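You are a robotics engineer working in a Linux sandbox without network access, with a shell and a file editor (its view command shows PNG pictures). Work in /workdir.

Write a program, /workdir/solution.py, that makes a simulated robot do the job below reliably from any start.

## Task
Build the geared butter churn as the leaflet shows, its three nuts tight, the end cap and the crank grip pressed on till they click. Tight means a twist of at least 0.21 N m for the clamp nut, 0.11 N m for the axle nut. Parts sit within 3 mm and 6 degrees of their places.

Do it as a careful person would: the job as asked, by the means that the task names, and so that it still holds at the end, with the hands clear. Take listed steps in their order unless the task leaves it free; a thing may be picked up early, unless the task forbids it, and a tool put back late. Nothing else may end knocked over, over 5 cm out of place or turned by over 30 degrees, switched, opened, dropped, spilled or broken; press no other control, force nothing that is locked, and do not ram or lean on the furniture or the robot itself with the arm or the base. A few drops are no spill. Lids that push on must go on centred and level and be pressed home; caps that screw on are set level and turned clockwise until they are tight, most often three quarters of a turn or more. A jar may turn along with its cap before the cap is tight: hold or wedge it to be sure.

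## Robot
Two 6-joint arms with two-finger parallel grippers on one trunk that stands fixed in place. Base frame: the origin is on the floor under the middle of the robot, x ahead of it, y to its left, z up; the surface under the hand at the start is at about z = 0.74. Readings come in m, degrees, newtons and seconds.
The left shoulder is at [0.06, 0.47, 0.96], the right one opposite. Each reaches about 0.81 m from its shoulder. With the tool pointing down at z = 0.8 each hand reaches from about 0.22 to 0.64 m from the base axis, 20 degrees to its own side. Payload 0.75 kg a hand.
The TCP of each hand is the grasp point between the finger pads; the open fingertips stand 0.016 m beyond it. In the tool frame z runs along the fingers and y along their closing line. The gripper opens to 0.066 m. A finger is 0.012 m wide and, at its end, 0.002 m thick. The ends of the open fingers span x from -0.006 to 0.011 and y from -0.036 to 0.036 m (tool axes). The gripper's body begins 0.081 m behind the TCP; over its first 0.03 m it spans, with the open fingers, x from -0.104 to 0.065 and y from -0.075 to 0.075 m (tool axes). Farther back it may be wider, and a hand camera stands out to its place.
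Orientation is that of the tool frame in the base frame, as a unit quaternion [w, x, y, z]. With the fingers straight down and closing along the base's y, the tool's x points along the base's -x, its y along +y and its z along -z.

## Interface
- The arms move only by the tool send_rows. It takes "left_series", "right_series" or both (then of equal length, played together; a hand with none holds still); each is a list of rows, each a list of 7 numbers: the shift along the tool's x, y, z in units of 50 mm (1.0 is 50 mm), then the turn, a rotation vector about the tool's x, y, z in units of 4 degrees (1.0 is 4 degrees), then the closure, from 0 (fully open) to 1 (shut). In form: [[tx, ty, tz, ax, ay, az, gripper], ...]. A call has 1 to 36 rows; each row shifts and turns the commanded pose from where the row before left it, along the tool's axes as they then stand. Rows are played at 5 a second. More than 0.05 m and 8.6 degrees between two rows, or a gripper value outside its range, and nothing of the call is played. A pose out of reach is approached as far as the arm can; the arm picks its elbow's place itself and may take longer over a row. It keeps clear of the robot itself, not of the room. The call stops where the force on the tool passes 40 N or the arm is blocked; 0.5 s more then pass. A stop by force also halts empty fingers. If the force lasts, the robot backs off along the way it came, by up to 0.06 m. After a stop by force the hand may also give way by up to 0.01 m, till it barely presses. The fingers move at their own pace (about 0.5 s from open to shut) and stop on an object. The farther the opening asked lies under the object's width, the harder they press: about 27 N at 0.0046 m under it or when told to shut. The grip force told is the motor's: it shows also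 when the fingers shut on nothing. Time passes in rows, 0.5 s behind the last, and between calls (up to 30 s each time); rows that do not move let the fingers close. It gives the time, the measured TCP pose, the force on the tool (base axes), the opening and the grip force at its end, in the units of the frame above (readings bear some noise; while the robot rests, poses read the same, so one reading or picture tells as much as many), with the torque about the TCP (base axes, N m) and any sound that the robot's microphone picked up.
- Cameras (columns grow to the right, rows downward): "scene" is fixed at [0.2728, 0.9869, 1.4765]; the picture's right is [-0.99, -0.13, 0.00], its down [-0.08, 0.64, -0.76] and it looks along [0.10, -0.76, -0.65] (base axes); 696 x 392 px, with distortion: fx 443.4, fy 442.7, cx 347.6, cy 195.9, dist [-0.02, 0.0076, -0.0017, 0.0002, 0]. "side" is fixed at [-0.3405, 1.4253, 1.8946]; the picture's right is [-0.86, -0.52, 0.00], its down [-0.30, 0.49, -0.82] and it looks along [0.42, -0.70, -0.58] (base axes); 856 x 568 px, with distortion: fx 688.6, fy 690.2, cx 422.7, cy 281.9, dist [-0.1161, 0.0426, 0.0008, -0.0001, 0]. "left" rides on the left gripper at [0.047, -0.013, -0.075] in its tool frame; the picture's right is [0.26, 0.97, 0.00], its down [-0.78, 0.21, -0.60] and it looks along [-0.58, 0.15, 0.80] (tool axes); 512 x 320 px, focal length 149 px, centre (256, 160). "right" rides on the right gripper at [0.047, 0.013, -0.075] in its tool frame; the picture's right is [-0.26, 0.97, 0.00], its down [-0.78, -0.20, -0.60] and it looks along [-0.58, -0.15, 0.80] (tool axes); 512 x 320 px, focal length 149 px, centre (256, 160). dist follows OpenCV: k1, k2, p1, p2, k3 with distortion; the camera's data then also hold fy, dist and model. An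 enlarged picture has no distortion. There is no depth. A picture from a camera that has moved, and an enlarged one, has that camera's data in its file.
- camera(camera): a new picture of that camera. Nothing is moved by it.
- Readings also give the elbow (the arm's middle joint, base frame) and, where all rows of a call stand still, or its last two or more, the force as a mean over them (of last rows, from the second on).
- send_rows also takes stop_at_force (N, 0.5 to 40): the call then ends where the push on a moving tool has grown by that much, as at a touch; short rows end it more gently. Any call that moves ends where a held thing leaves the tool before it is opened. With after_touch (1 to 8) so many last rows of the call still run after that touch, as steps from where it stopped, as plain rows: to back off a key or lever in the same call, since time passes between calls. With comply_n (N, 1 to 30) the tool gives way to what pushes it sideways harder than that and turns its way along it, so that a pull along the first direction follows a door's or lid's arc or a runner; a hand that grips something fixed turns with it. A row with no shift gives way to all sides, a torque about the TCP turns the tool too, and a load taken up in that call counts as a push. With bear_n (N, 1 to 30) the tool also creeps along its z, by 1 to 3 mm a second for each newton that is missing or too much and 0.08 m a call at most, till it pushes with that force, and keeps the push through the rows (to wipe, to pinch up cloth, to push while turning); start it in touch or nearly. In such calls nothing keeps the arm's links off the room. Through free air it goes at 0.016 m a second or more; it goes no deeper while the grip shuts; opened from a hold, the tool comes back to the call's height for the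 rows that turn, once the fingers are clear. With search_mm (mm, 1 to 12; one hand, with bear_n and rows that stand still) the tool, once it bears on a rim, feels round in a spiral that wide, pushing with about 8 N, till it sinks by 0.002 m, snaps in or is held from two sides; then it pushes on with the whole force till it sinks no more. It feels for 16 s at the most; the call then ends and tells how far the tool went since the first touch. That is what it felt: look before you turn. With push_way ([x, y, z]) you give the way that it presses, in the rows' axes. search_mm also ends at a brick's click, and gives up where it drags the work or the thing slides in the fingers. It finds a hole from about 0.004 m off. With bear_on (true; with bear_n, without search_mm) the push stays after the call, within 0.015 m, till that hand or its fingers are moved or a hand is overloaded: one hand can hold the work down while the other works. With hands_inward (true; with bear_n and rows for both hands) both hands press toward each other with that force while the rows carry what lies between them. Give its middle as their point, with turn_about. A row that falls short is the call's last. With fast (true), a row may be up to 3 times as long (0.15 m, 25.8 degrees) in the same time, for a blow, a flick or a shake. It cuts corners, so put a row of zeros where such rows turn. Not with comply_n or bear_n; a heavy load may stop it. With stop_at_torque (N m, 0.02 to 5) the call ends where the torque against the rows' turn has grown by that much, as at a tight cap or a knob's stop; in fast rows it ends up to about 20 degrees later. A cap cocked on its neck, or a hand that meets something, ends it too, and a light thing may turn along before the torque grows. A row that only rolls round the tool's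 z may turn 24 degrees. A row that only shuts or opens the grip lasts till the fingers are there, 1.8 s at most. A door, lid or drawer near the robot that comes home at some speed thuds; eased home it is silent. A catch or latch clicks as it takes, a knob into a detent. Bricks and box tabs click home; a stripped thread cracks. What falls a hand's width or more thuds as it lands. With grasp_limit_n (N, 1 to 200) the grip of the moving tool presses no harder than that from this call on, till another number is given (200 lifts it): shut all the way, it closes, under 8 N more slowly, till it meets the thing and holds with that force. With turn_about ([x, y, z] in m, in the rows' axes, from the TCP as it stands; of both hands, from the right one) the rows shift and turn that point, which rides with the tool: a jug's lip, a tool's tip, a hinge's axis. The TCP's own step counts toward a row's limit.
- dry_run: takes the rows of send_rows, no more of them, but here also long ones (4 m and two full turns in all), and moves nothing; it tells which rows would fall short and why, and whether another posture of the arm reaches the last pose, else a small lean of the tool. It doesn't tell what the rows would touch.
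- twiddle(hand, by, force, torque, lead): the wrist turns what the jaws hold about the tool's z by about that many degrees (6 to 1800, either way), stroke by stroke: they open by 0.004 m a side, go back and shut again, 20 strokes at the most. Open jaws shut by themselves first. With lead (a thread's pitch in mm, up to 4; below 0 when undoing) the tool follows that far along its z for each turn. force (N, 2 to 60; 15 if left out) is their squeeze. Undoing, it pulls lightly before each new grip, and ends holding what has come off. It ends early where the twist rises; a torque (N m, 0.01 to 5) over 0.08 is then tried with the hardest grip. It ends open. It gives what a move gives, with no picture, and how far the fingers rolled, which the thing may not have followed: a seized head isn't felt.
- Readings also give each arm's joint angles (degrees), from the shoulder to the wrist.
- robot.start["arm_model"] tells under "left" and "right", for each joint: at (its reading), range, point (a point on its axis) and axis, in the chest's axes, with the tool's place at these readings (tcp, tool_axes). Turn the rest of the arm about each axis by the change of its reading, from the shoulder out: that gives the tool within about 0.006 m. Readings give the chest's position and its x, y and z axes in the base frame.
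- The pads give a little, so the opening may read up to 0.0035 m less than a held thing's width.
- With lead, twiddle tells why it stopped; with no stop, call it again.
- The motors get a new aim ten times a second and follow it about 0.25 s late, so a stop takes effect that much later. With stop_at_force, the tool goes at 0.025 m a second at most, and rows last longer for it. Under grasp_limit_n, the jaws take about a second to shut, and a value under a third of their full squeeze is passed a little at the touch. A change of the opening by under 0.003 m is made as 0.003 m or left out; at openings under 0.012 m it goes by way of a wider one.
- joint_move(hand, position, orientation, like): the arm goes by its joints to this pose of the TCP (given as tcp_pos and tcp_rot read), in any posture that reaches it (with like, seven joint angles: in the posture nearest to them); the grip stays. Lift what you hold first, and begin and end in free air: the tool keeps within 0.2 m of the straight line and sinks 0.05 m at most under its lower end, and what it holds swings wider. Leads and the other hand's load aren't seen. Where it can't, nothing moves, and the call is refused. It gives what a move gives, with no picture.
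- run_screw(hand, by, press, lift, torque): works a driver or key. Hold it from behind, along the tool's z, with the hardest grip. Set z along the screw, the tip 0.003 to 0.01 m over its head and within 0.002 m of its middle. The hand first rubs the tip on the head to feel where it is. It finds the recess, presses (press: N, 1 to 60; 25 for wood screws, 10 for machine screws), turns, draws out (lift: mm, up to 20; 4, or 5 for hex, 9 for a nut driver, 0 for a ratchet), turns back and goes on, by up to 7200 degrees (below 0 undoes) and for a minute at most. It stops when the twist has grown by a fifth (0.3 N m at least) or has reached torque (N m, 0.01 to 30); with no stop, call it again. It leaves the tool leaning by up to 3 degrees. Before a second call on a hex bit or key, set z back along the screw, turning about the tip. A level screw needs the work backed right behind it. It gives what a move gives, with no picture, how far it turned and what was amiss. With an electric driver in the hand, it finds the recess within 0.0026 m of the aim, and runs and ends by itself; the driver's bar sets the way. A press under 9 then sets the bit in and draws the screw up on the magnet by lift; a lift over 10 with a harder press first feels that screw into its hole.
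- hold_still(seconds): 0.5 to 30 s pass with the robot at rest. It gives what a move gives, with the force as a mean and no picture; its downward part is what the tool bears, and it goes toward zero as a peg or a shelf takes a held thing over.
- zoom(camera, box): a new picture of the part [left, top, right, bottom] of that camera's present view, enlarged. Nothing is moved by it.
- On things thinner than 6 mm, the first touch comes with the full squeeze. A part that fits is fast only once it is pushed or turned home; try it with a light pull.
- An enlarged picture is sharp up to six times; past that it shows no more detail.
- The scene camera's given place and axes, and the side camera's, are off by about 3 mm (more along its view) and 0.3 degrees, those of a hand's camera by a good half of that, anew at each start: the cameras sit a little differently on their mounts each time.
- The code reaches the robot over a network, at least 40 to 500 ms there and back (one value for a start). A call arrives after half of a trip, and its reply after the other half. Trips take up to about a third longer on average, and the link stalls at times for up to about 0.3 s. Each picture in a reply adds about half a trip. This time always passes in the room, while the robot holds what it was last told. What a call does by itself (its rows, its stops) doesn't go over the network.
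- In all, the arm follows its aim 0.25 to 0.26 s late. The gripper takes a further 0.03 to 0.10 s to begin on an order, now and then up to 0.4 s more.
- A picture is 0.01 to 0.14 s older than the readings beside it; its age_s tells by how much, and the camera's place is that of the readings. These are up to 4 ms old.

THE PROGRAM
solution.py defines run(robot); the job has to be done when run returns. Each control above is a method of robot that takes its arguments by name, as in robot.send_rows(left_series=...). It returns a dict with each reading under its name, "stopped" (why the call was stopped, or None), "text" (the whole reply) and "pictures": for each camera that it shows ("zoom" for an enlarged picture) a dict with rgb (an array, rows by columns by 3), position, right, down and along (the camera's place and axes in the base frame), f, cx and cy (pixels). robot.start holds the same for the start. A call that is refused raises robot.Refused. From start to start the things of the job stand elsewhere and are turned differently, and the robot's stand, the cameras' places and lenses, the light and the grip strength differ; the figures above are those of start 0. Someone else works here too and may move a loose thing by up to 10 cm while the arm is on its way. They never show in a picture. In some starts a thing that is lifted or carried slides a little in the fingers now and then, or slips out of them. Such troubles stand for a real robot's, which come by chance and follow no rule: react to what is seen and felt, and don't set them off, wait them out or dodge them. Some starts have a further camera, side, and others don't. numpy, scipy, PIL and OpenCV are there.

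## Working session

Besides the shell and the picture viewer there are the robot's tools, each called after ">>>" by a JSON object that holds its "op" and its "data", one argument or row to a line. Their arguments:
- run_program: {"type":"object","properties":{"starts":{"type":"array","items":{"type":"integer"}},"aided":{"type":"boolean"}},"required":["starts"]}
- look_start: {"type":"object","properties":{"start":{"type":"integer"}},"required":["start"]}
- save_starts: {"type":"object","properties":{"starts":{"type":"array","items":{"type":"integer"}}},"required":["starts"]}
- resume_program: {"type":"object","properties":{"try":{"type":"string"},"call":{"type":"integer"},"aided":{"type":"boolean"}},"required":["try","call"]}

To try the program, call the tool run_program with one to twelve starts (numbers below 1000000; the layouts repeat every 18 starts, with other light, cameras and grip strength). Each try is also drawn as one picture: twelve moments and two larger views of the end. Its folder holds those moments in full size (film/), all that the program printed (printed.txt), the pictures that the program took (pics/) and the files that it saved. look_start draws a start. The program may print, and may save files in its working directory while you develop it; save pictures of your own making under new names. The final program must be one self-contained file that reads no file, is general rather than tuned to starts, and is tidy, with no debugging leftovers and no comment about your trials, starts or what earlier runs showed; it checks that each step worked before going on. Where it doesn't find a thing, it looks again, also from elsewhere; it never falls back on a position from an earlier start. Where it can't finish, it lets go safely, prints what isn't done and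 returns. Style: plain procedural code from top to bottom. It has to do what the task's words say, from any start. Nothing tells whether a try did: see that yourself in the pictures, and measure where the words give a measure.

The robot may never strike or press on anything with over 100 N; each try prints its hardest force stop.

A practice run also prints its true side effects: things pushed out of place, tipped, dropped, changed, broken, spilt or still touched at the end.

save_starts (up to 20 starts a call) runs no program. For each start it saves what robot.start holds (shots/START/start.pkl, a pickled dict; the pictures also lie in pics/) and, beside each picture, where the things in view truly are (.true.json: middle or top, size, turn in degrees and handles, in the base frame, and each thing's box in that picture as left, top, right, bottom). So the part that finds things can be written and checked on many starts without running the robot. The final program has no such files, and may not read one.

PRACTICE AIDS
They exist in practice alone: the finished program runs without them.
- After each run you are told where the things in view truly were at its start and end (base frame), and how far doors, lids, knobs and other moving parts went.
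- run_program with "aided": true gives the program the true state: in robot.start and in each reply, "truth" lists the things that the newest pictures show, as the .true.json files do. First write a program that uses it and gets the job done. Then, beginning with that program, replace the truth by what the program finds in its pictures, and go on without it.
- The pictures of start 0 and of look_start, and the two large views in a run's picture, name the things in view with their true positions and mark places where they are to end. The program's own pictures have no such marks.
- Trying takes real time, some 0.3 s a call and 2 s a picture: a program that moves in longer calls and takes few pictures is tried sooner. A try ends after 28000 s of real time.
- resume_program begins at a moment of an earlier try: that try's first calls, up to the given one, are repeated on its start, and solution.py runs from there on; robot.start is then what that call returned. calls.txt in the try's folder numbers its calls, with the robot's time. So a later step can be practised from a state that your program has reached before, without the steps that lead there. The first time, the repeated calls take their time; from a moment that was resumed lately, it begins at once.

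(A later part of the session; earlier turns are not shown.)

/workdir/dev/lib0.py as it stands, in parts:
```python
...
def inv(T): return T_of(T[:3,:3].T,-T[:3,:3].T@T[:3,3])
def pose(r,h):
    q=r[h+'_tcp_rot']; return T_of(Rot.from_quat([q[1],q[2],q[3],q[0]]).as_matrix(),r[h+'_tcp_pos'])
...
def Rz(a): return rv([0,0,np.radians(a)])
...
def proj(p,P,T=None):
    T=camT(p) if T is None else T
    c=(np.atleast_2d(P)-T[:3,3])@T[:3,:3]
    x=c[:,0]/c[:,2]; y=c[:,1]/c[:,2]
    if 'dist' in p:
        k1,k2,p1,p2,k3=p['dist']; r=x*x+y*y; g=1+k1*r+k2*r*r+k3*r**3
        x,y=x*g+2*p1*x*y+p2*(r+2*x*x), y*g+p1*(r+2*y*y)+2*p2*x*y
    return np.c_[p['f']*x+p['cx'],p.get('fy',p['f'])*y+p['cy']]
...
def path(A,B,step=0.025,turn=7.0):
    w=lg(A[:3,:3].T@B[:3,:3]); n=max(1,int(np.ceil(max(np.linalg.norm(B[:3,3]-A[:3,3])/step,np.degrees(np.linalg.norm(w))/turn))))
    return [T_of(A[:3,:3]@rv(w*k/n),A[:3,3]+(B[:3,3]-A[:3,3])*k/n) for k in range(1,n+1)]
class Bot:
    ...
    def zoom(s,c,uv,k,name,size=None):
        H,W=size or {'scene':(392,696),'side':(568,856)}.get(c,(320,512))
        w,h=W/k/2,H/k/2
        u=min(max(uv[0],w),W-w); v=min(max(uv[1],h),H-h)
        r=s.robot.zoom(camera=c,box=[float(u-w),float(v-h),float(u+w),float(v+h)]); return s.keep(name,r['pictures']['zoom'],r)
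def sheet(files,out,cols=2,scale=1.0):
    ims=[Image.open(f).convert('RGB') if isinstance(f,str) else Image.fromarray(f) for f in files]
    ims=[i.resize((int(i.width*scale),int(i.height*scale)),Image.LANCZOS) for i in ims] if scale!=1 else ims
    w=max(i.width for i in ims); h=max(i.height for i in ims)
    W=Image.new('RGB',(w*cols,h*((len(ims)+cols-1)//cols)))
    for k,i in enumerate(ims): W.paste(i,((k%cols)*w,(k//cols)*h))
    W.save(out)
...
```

View /tmp/a.png

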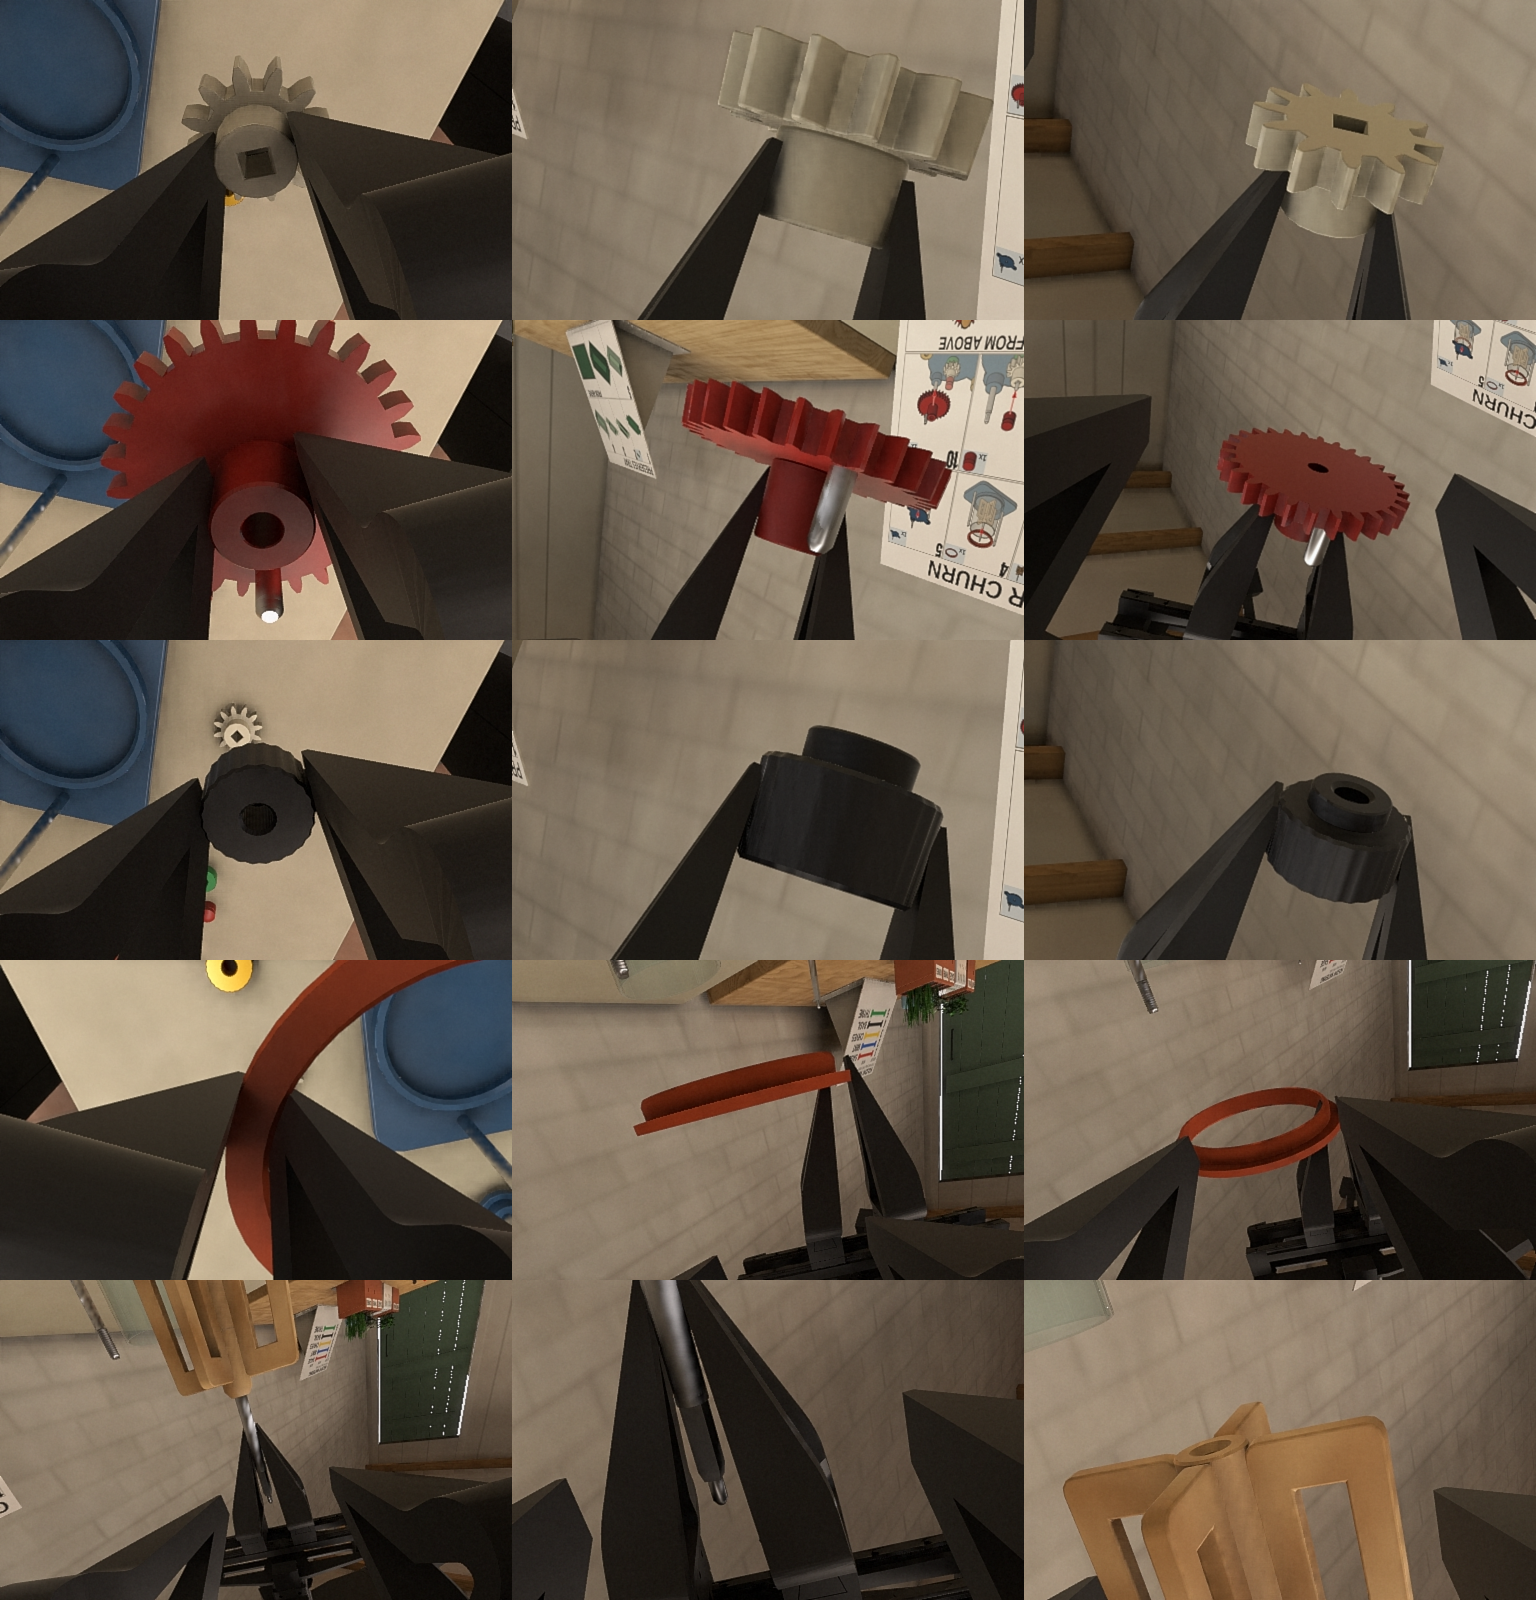

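```bash
cd /workdir; cat >> dev/lib0.py <<'E'
def rect(p,o,ex,ey,xr,yr,s,grid=5,T=None,gain=1.0):
    xs=np.arange(xr[0],xr[1],1/s); ys=np.arange(yr[1],yr[0],-1/s); X,Y=np.meshgrid(xs,ys)
    P=np.asarray(o)+(X.reshape(-1,1)*np.asarray(ex)+Y.reshape(-1,1)*np.asarray(ey))*1e-3
    u=proj(p,P,T).astype(np.float32).reshape(X.shape+(2,))
    im=cv2.remap(p['rgb'],u[...,0],u[...,1],cv2.INTER_CUBIC)
    im=np.clip(im*float(gain),0,255).astype(np.uint8)
    if grid:
        ov=im.copy()
        for x in np.arange(np.ceil(xr[0]/grid)*grid,xr[1],grid):
            c=int(round((x-xr[0])*s)); cv2.line(ov,(c,0),(c,im.shape[0]),(0,255,255),1)
        for y in np.arange(np.ceil(yr[0]/grid)*grid,yr[1],grid):
            c=int(round((yr[1]-y)*s)); cv2.line(ov,(0,c),(im.shape[1],c),(0,255,255),1)
        im=cv2.addWeighted(im,0.75,ov,0.25,0)
        for x in np.arange(np.ceil(xr[0]/grid/2)*grid*2,xr[1],grid*2): cv2.putText(im,'%g'%x,(int((x-xr[0])*s)-6,10),0,0.33,(255,255,255))
        for y in np.arange(np.ceil(yr[0]/grid/2)*grid*2,yr[1],grid*2): cv2.putText(im,'%g'%y,(0,int((yr[1]-y)*s)+3),0,0.33,(255,255,255))
    return im
def load(f):
    import glob
    return pickle.load(open(sorted(glob.glob(f))[0],'rb'))
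E
rm -f /tmp/a.png; python3 - <<'E'
import sys,glob; sys.path.insert(0,'/workdir/dev')
from lib0 import *
def tr(p,n): return [t for t in p['truth'] if t['name']==n][0]
ims=[]
p=load('runs/004_start11/scene_churn_stand*.pkl'); t=tr(p,'churn stand'); R=Rz(t['yaw']); c=np.array(t['centre'])
ims.append(rect(p,[c[0],c[1],0.750],R[:,0],R[:,1],(-100,100),(-72,72),3.8,10,gain=1.5))
p=load('runs/004_start11/scene_gear_plate*.pkl'); t=tr(p,'gear plate'); R=Rz(t['yaw']); c=np.array(t['centre'])
ims.append(rect(p,[c[0],c[1],0.746],R[:,0],R[:,1],(-100,100),(-72,72),3.8,10,gain=1.5))
p=load('runs/004_start4/side_churn_stand*.pkl'); t=tr(p,'churn stand'); R=Rz(t['yaw']); c=np.array(t['centre'])
ims.append(rect(p,[c[0],c[1],0.74],R[:,0],[0,0,1],(-100,100),(-10,160),3.8,10,gain=1.5))
p=load('runs/004_start4/scene_gear_plate*.pkl'); t=tr(p,'gear plate'); R=Rz(t['yaw']); c=np.array(t['centre'])+R[:,1]*0.044
ims.append(rect(p,[c[0],c[1],0.74],R[:,0],[0,0,1],(-40,40),(-10,70),8,5,gain=1.5))
sheet(ims,'/tmp/a.png',2)
E
```

```text
(no output)
```

View /tmp/a.png

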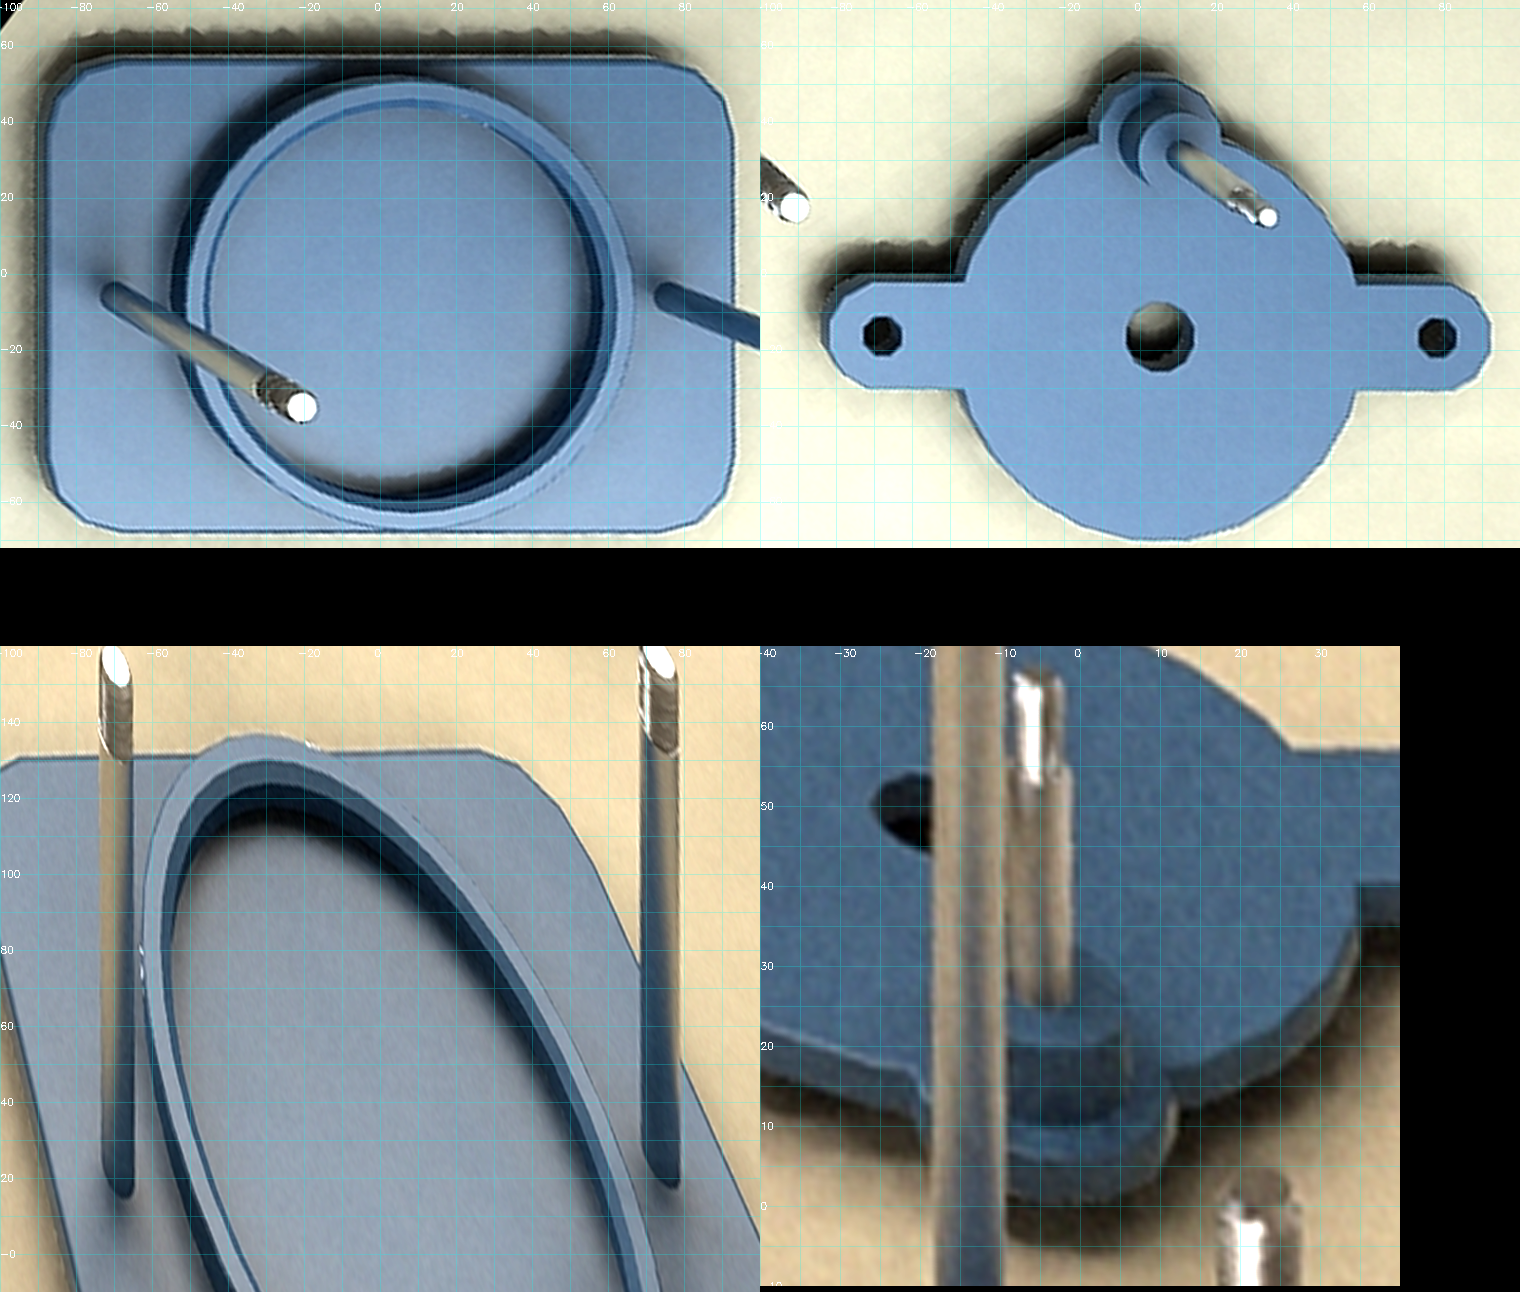

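```bash
cd /workdir; rm -f /tmp/a.png; python3 - <<'E'
import sys,glob; sys.path.insert(0,'/workdir/dev')
from lib0 import *
ims=[]
for run,n,h in (('009','clamp_nut','left'),('009','shaft_bush','left'),('009','end_cap','left'),('010','small_gear','right'),('010','axle_nut','right')):
    p=load(f'runs/{run}_start4/{n}_level.pkl'); M=pose(p['read'],h); o=M[:3,3]-[0,0,0.015]
    d=o-p['position']; d[2]=0; d/=np.linalg.norm(d); ex=np.cross(d,[0,0,1])
    ims.append(rect(p,o,ex,[0,0,1],(-22,22),(-14,14),11.5,2,gain=1.8))
p=load('runs/010_start4/large_gear_level.pkl'); M=pose(p['read'],'right'); o=M[:3,3]-[0,0,0.015]
d=o-p['position']; d[2]=0; d/=np.linalg.norm(d); ex=np.cross(d,[0,0,1])
ims.append(rect(p,o,ex,[0,0,1],(-44,44),(-28,28),5.75,4,gain=1.8))
p=load('runs/010_start4/churn_paddle_top.pkl'); M=pose(p['read'],'left'); o=M[:3,3]
d=o-p['position']; d[2]=0; d/=np.linalg.norm(d); ex=np.cross(d,[0,0,1])
ims.append(rect(p,o,ex,[0,0,1],(-34,34),(2,45),7.4,2,gain=2.2))
p=load('runs/010_start4/churn_paddle_level.pkl')
ims.append(rect(p,o,ex,[0,0,1],(-110,110),(-90,50),2.3,10,gain=1.6))
p=load('runs/010_start4/seal_ring_level.pkl'); M=pose(p['read'],'left'); o=(M@[0,0.046,0.015,1])[:3]
d=o-p['position']; d[2]=0; d/=np.linalg.norm(d); ex=np.cross(d,[0,0,1])
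ims.append(rect(p,o,ex,[0,0,1],(-63,63),(-40,40),4,5,gain=1.8))
sheet(ims,'/tmp/a.png',3)
E
```

```text
(no output)
```

View /tmp/a.png

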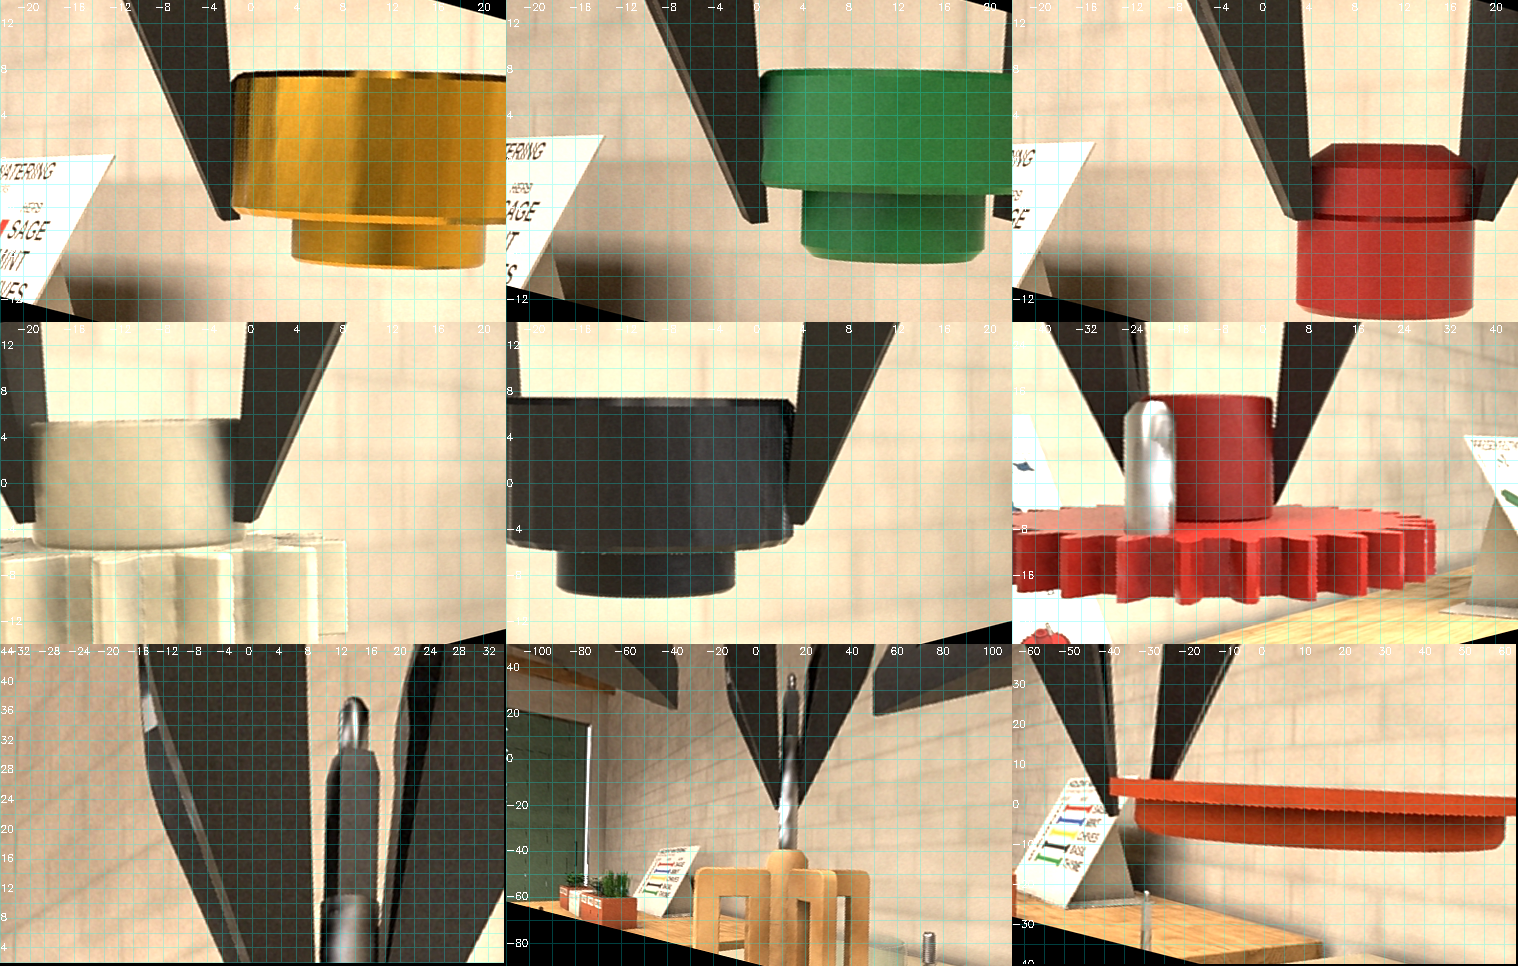

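```bash
mkdir -p /workdir/src; cd /workdir
cat > src/a_geo.py <<'E'
import time

import cv2
import numpy as np
from scipy.spatial.transform import Rotation

MM = 1e-3
UP = np.array([0.0, 0.0, 1.0])
DOWN = np.diag([-1.0, 1.0, -1.0])


# ---------------------------------------------------------------- poses

def frame(R=np.eye(3), p=(0, 0, 0)):
    T = np.eye(4)
    T[:3, :3] = R
    T[:3, 3] = p
    return T


def shift(x=0.0, y=0.0, z=0.0):
    return frame(p=(x, y, z))


def turn(vector):
    return cv2.Rodrigues(np.array(vector, float))[0]


def turn_of(R):
    return Rotation.from_matrix(R).as_rotvec()


def about_z(degrees):
    return turn((0, 0, np.radians(degrees)))


def about_y(degrees):
    return turn((0, np.radians(degrees), 0))


def about_x(degrees):
    return turn((np.radians(degrees), 0, 0))


def inverse(T):
    return frame(T[:3, :3].T, -T[:3, :3].T @ T[:3, 3])


def carry(T, points):
    return np.asarray(points, float) @ T[:3, :3].T + T[:3, 3]


def unit(v):
    v = np.asarray(v, float)
    return v / np.maximum(np.linalg.norm(v, axis=-1, keepdims=True), 1e-12)


def norm(v):
    return float(np.linalg.norm(v))


def heading(v):
    return float(np.degrees(np.arctan2(v[1], v[0])))


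def wrap(degrees, period=360.0):
    return (degrees + period / 2) % period - period / 2


def angle_between(a, b):
    return float(np.degrees(np.arccos(np.clip(unit(a) @ unit(b), -1, 1))))


def swing(a, b):
    """The smallest rotation that takes direction a to direction b."""
    return turn(unit(np.cross(a, b)) * np.radians(angle_between(a, b)))


def nudge(T, step):
    """T turned about its own origin by step[3:] and moved by step[:3], both in outer axes."""
    return frame(turn(step[3:]) @ T[:3, :3], T[:3, 3] + step[:3])


def gap(A, B):
    """The step for nudge that takes A to B."""
    return np.r_[B[:3, 3] - A[:3, 3], turn_of(B[:3, :3] @ A[:3, :3].T)]


def standing(x, y, z, yaw=0.0):
    return frame(about_z(yaw), (x, y, z))
E
cat > src/b_shapes.py <<'E'


# ---------------------------------------------------------------- shapes of the parts (mm)

def loft(rings, colour, crease=25.0, strength=1.0):
    """A surface through closed rings of points, listed from the underside out, up and in again."""
    V = np.array(rings, float) * MM
    W = np.roll(V, -1, axis=1)
    normal = unit(np.cross(W[1:] - V[:-1], V[1:] - W[:-1]))
    tris = np.concatenate([np.stack([V[:-1], W[:-1], W[1:]], 2).reshape(-1, 3, 3),
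                           np.stack([V[:-1], W[1:], V[1:]], 2).reshape(-1, 3, 3)])
    tris = tris[np.linalg.norm(np.cross(tris[:, 1] - tris[:, 0], tris[:, 2] - tris[:, 0]), axis=1) > 1e-12]
    edges = np.concatenate([np.stack([V[1:-1], W[1:-1], normal[:-1], normal[1:]], 2).reshape(-1, 4, 3),
                            np.stack([V[:-1], V[1:], normal, np.roll(normal, 1, axis=1)], 2).reshape(-1, 4, 3)])
    bend = np.degrees(np.arccos(np.clip((edges[:, 2] * edges[:, 3]).sum(1), -1, 1)))
    real = (bend > 0.5) & (np.linalg.norm(edges[:, 1] - edges[:, 0], axis=1) > 1e-6)
    n = int(real.sum())
    return {"tris": tris, "edges": edges[real], "sharp": bend[real] > crease,
            "colour": np.full(n, colour), "strength": np.full(n, strength)}


def circle(radius, sides=48, centre=(0, 0), start=0.0):
    a = np.radians(start + np.arange(sides) * 360.0 / sides)
    return np.c_[np.cos(a), np.sin(a)] * radius + centre


def level(outline, z):
    return np.c_[outline, np.full(len(outline), float(z))]


def lathe(profile, colour, centre=(0, 0), sides=48, start=0.0, **options):
    return loft([level(circle(r, sides, centre, start), z) for r, z in profile], colour, **options)


def slab(outline, low, high, colour, **options):
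    middle = outline * 0 + outline.mean(0)
    return loft([level(middle, low), level(outline, low), level(outline, high), level(middle, high)], colour, **options)


def joined(*shapes):
    return {key: np.concatenate([s[key] for s in shapes]) for key in shapes[0]}


def placed(shape, T):
    edges = shape["edges"] @ T[:3, :3].T
    edges[:, :2] += T[:3, 3]
    return dict(shape, tris=carry(T, shape["tris"]), edges=edges)


def arc(radius, first, last, pieces, centre=(0, 0)):
    a = np.radians(np.linspace(first, last, pieces + 1))
    return np.c_[np.cos(a), np.sin(a)] * radius + centre


def teeth(count, flank, phase=0.0):
    """A gear's outline from one flank, given as (radius, half width) from root to tip."""
    tooth = [(r, -np.arcsin(w / r)) for r, w in flank] + [(r, np.arcsin(w / r)) for r, w in flank[::-1]]
    return np.array([(r * np.cos(a + b), r * np.sin(a + b))
                     for b in np.radians(phase + np.arange(count) * 360.0 / count) for r, a in tooth])
E
cat > src/c_fit.py <<'E'


# ---------------------------------------------------------------- fitting shapes to pictures

def project(pic, points):
    c = (np.atleast_2d(points) - pic["T"][:3, 3]) @ pic["T"][:3, :3]
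    depth = np.maximum(c[:, 2], 1e-4)
    x, y = c[:, 0] / depth, c[:, 1] / depth
    if pic["dist"] is not None:
        k1, k2, p1, p2, k3 = pic["dist"]
        r = np.minimum(x * x + y * y, 2.0)
        g = 1 + k1 * r + k2 * r * r + k3 * r ** 3
        x, y = x * g + 2 * p1 * x * y + p2 * (r + 2 * x * x), y * g + p1 * (r + 2 * y * y) + 2 * p2 * x * y
    return np.c_[pic["f"] * x + pic["cx"], pic["fy"] * y + pic["cy"]]


def in_view(pic, points, margin=2.0):
    uv = project(pic, points)
    height, width = pic["rgb"].shape[:2]
    ahead = (np.atleast_2d(points) - pic["T"][:3, 3]) @ pic["T"][:3, 2] > 0.01
    return ahead & (uv.min(1) > margin) & (uv[:, 0] < width - 1 - margin) & (uv[:, 1] < height - 1 - margin)


def as_picture(raw):
    """A picture as the robot gives it, with its camera's pose as a matrix."""
    u, _, v = np.linalg.svd(np.array([raw["right"], raw["down"], raw["along"]], float).T)
    return {"rgb": np.asarray(raw["rgb"]), "T": frame(u @ v, raw["position"]), "dist": raw.get("dist"),
            "f": raw["f"], "fy": raw.get("fy", raw["f"]), "cx": raw["cx"] - 0.5, "cy": raw["cy"] - 0.5}


def tones(pic):
    """Brightness, redness and blueness as logarithms, so that shade changes only the first."""
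    if "tones" not in pic:
        r, g, b = cv2.split(np.log(cv2.GaussianBlur(pic["rgb"].astype(np.float32), (0, 0), 0.7) + 14.0))
        pic["tones"] = cv2.merge([(r + g + b) / 3, 1.6 * (r - g), 1.6 * (b - g)])
    return pic["tones"]


def sample(image, uv):
    flat = uv.reshape(-1, 2).astype(np.float32)
    count = len(flat)
    flat = np.concatenate([flat, np.zeros((-count % 512, 2), np.float32)]).reshape(-1, 512, 2)
    values = cv2.remap(image, flat, None, cv2.INTER_LINEAR, borderMode=cv2.BORDER_REPLICATE)
    return values.reshape((-1,) + image.shape[2:])[:count].reshape(uv.shape[:-1] + image.shape[2:])


def hidden(eye, points, tris):
    """Which of the points lie behind one of the triangles, seen from the eye."""
    rays, corners = points - eye, tris - eye
    ahead = unit(rays.mean(0))
    corners = corners[np.einsum("ij,ij->i", np.cross(corners[:, 0], corners[:, 1]), corners[:, 2]) < 0]
    across = unit(np.cross(ahead, np.eye(3)[np.argmin(np.abs(ahead))]))
    axes = np.array([across, np.cross(ahead, across), ahead]).T
    p, c = rays @ axes, corners @ axes
    keep = c[:, :, 2].max(1) > 1e-3
    corners, c = corners[keep], c[keep]
    p, c = p[:, :2] / np.maximum(p[:, 2:], 1e-6), c[:, :, :2] / np.maximum(c[:, :, 2:], 1e-6)
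    low, high = c.min(1), c.max(1)
    keep = (low < p.max(0)).all(1) & (high > p.min(0)).all(1)
    corners, low, high = corners[keep], low[keep], high[keep]
    i, j = np.nonzero((p[:, :1] > low[:, 0]) & (p[:, :1] < high[:, 0]) & (p[:, 1:] > low[:, 1]) & (p[:, 1:] < high[:, 1]))
    walls = np.cross(corners, np.roll(corners, -1, axis=1))
    inside = (np.einsum("nkj,nj->nk", walls[j], rays[i]) <= 0).all(1)
    i, j = i[inside], j[inside]
    normal = walls[j].sum(1)
    share = np.einsum("nj,nj->n", normal, corners[j, 0]) / np.minimum(np.einsum("nj,nj->n", normal, rays[i]), -1e-15)
    result = np.zeros(len(points), bool)
    result[i[(1 - share) * np.linalg.norm(rays[i], axis=1) > 0.8 * MM]] = True
    return result


def outline(shape, pose, pic, cover=None, count=500):
    """Points along the edges of the shape that the picture should show, in the shape's own axes."""
    back = inverse(pose)
    eye = carry(back, pic["T"][:3, 3])
    edges = shape["edges"]
    facing = np.einsum("nkj,nj->nk", edges[:, 2:], unit(eye - edges[:, :2].mean(1)))
    rim = facing[:, 0] * facing[:, 1] < 0
    chosen = np.flatnonzero((rim | shape["sharp"] & (facing.min(1) > 0.1)) & (shape["strength"] > 0))
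    ends = carry(pose, edges[chosen, :2].reshape(-1, 3))
    uv = np.clip(project(pic, ends), -300, 1200).reshape(-1, 2, 2)
    shown = in_view(pic, ends, -300).reshape(-1, 2).any(1)
    total = np.cumsum(np.linalg.norm(uv[:, 1] - uv[:, 0], axis=1) * shown)
    if not len(total) or total[-1] < 20:
        return None
    spacing = max(total[-1] / (1.6 * count), 1.5)
    marks = np.arange(spacing / 2, total[-1], spacing)
    k = np.searchsorted(total, marks)
    before = np.r_[0, total][k]
    share = ((marks - before) / (total[k] - before))[:, None]
    e = chosen[k]
    points = edges[e, 0] * (1 - share) + edges[e, 1] * share
    keep = in_view(pic, carry(pose, points), 4)
    if keep.sum() < 8:
        return None
    points, e = points[keep], e[keep]
    outward = unit(edges[e, 2] + edges[e, 3])
    keep = ~hidden(eye, points + outward * 0.15 * MM, shape["tris"])
    if cover is not None and len(cover):
        keep &= ~hidden(eye, points, carry(back, cover))
    if keep.sum() < 8:
        return None
    e = e[keep]
    return {"pic": pic, "points": points[keep], "along": unit(edges[e, 1] - edges[e, 0]), "outward": outward[keep],
            "rim": rim[e], "colour": shape["colour"][e], "spacing": spacing,
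            "weight": np.where(rim[e], 1.0, 0.5) * shape["strength"][e]}


def on_picture(marks, pose):
    """Where the outline's points fall in their picture, and the direction out of the shape there."""
    pic = marks["pic"]
    uv = project(pic, carry(pose, marks["points"]))
    along = unit(project(pic, carry(pose, marks["points"] + marks["along"] * 1e-5)) - uv)
    out = project(pic, carry(pose, marks["points"] + marks["outward"] * 1e-5)) - uv
    normal = along[:, ::-1] * (1, -1)
    return uv, normal * np.where((normal * out).sum(1) < 0, -1, 1)[:, None]


def edge_profiles(marks, uv, normal, offsets):
    """How much each offset along each point's normal looks like its edge, from 0 to 1."""
    image = tones(marks["pic"])
    spots = uv[:, None] + normal[:, None] * offsets[None, :, None]
    side = normal[:, None, ::-1] * (1.2, -1.2)
    step = normal[:, None] * 0.9
    change = sum(sample(image, spots + step + side * s) - sample(image, spots - step + side * s) for s in (-1, 0, 1)) / 3
    return np.linalg.norm(change, axis=2)


def rates(marks, pose, normal):
    """Pixels along each normal for each of the six ways of nudging the pose."""
    pic = marks["pic"]
    world = carry(pose, marks["points"])
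    c = (world - pic["T"][:3, 3]) @ pic["T"][:3, :3]
    ray = np.c_[normal, -(normal * c[:, :2]).sum(1) / c[:, 2]] * pic["f"] / c[:, 2:] @ pic["T"][:3, :3].T
    return np.c_[ray, np.cross(world - pose[:3, 3], ray)]


def nearest_edges(marks, pose, reach):
    """For each point the offset in pixels to the best edge within reach, and how plain that edge is."""
    uv, normal = on_picture(marks, pose)
    offsets = np.linspace(-reach - 1, reach + 1, int(min(4 * reach + 5, 41)))
    strength = edge_profiles(marks, uv, normal, offsets)
    peak = (strength[:, 1:-1] >= strength[:, :-2]) & (strength[:, 1:-1] > strength[:, 2:])
    plain = strength[:, 1:-1] ** 2 / (strength[:, 1:-1] ** 2 + 0.07 ** 2)
    best = np.argmax(peak * plain * strength[:, 1:-1] ** 0.5 * np.exp(-0.7 * (offsets[1:-1] / reach) ** 2), axis=1)
    rows = np.arange(len(uv))
    a, b, c = (strength[rows, best + k] for k in range(3))
    fine = np.clip(0.5 * (a - c) / np.minimum(a - 2 * b + c, -1e-9), -0.5, 0.5) * (offsets[1] - offsets[0])
    return uv, normal, offsets[best + 1] + fine, plain[rows, best] * peak[rows, best]


def refine(shape, pose, pics, spread, reaches=(8, 5, 3, 2, 1.5), cover=None, expected=None, count=500):
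    """Fit the pose to the pictures. spread: covariance of the pose about what is expected."""
    expected = pose if expected is None else expected
    prior = np.linalg.inv(spread)
    views, drawn, information = [], None, np.zeros((6, 6))
    for reach in reaches:
        if drawn is None or norm(gap(drawn, pose) * (1, 1, 1, 0.03, 0.03, 0.03)) > 1.0 * MM:
            views, drawn = [v for v in (outline(shape, pose, p, cover, count) for p in pics) if v], pose
        if not views:
            return {"pose": pose, "match": 0.0, "seen": 0.0, "information": information, "views": []}
        found = [nearest_edges(v, pose, reach) for v in views]
        J = np.concatenate([rates(v, pose, f[1]) for v, f in zip(views, found)])
        offset = np.concatenate([f[2] for f in found])
        plain = np.concatenate([f[3] for f in found])
        weight = np.concatenate([v["weight"] * min(v["spacing"] / 12, 1.0) for v in views])
        pull, step = gap(pose, expected), np.zeros(6)
        for width in (1.0, 0.7, 0.5, 0.4):
            w = weight * plain / (1 + ((offset - J @ step) / (reach * width)) ** 2) ** 2 / max(0.25 * reach, 0.5) ** 2
            information = J.T @ (J * w[:, None])
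            step = np.linalg.solve(information + prior, J.T @ (w * offset) + prior @ pull)
        pose = nudge(pose, step)
    match = (weight * plain * np.exp(-((offset - J @ step) / 1.2) ** 2)).sum() / weight.sum()
    seen = sum(len(v["points"]) * v["spacing"] for v in views)
    return {"pose": pose, "match": float(match), "seen": seen, "information": information, "views": views}


def spread_of(move, tilt, spin=None, rise=None, R=np.eye(3)):
    """A covariance for nudges from deviations in mm and degrees, across and along the z of R."""
    spin, rise = tilt if spin is None else spin, move if rise is None else rise
    C = np.zeros((6, 6))
    C[:3, :3] = R @ np.diag((np.array([move, move, rise]) * MM) ** 2) @ R.T
    C[3:, 3:] = R @ np.diag(np.radians([tilt, tilt, spin]) ** 2) @ R.T
    return C
E
cat > dev/vt.py <<'E'
import sys,glob,pickle,json
sys.path.insert(0,'/workdir/dev')
import numpy as np, cv2
np.set_printoptions(suppress=True,linewidth=200,precision=3)
from lib0 import sheet,load,rect
import lib0
for _f in sorted(glob.glob('/workdir/src/[a-z]_*.py')):
    if 'zz' not in _f: exec(compile(open(_f).read(),_f,'exec'))
def draw(pic,marks,pose,scale=1.5,gain=1.3,im=None,col=(0,255,255)):
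    if im is None: im=cv2.resize(np.clip(pic['rgb']*float(gain),0,255).astype(np.uint8),None,fx=scale,fy=scale,interpolation=cv2.INTER_CUBIC)
    if marks:
        uv,n=on_picture(marks,pose)
        for (u,v),r in zip((uv+0.5)*scale-0.5,marks['rim']):
            x,y=int(round(u)),int(round(v))
            if 0<=y<im.shape[0] and 0<=x<im.shape[1]: im[y,x]=col if r else (255,0,255)
    return im
def label(im,s):
    cv2.putText(im,s,(3,13),0,0.45,(0,0,0),3); cv2.putText(im,s,(3,13),0,0.45,(255,255,255),1); return im
def tr(p,n,near=None):
    L=[t for t in p['truth'] if t['name']==n]
    return min(L,key=lambda t:0 if near is None else norm(np.array(t['centre'])[:2]-near[:2]))
E
rm -f /tmp/a.png; python3 - <<'E'
import sys,glob; sys.path.insert(0,'/workdir/dev')
from lib0 import *
def tr(p,n): return [t for t in p['truth'] if t['name']==n][0]
ims=[]
p=load('runs/005_start4/small_gear*_z.pkl'); t=tr(p,'small gear'); R=Rz(t['yaw']); c=np.array(t['centre'])
ims.append(rect(p,[c[0],c[1],0.748],R[:,0],R[:,1],(-21,21),(-21,21),12,2,gain=1.3))
ims.append(rect(p,[c[0],c[1],0.758],R[:,0],R[:,1],(-21,21),(-21,21),12,2,gain=1.3))
p=load('runs/005_start4/large_gear*_z.pkl'); t=tr(p,'large gear'); R=Rz(t['yaw']); c=np.array(t['centre'])
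ims.append(rect(p,[c[0],c[1],0.748],R[:,0],R[:,1],(-42,42),(-42,42),6,5,gain=1.5))
p=load('runs/005_start4/crank_grip*_z.pkl'); t=tr(p,'crank grip'); R=Rz(t['yaw']); c=np.array(t['centre'])
ims.append(rect(p,[c[0],c[1],0.751],R[:,0],R[:,1],(-32,32),(-32,32),8,2,gain=1.3))
p=load('runs/005_start4/seal_ring*_z.pkl'); t=tr(p,'seal ring'); R=Rz(t['yaw']); c=np.array(t['centre'])
ims.append(rect(p,[c[0],c[1],0.752],R[:,0],R[:,1],(-56,56),(-56,56),4.5,5,gain=1.2))
p=load('runs/005_start4/clamp_nut_9*_z.pkl'); c=[0.358,0.058]; R=Rz(-46)
ims.append(rect(p,[c[0],c[1],0.756],R[:,0],R[:,1],(-18,18),(-18,18),14,2,gain=1.5))
sheet(ims,'/tmp/a.png',3)
E
```

```text
(no output)
```

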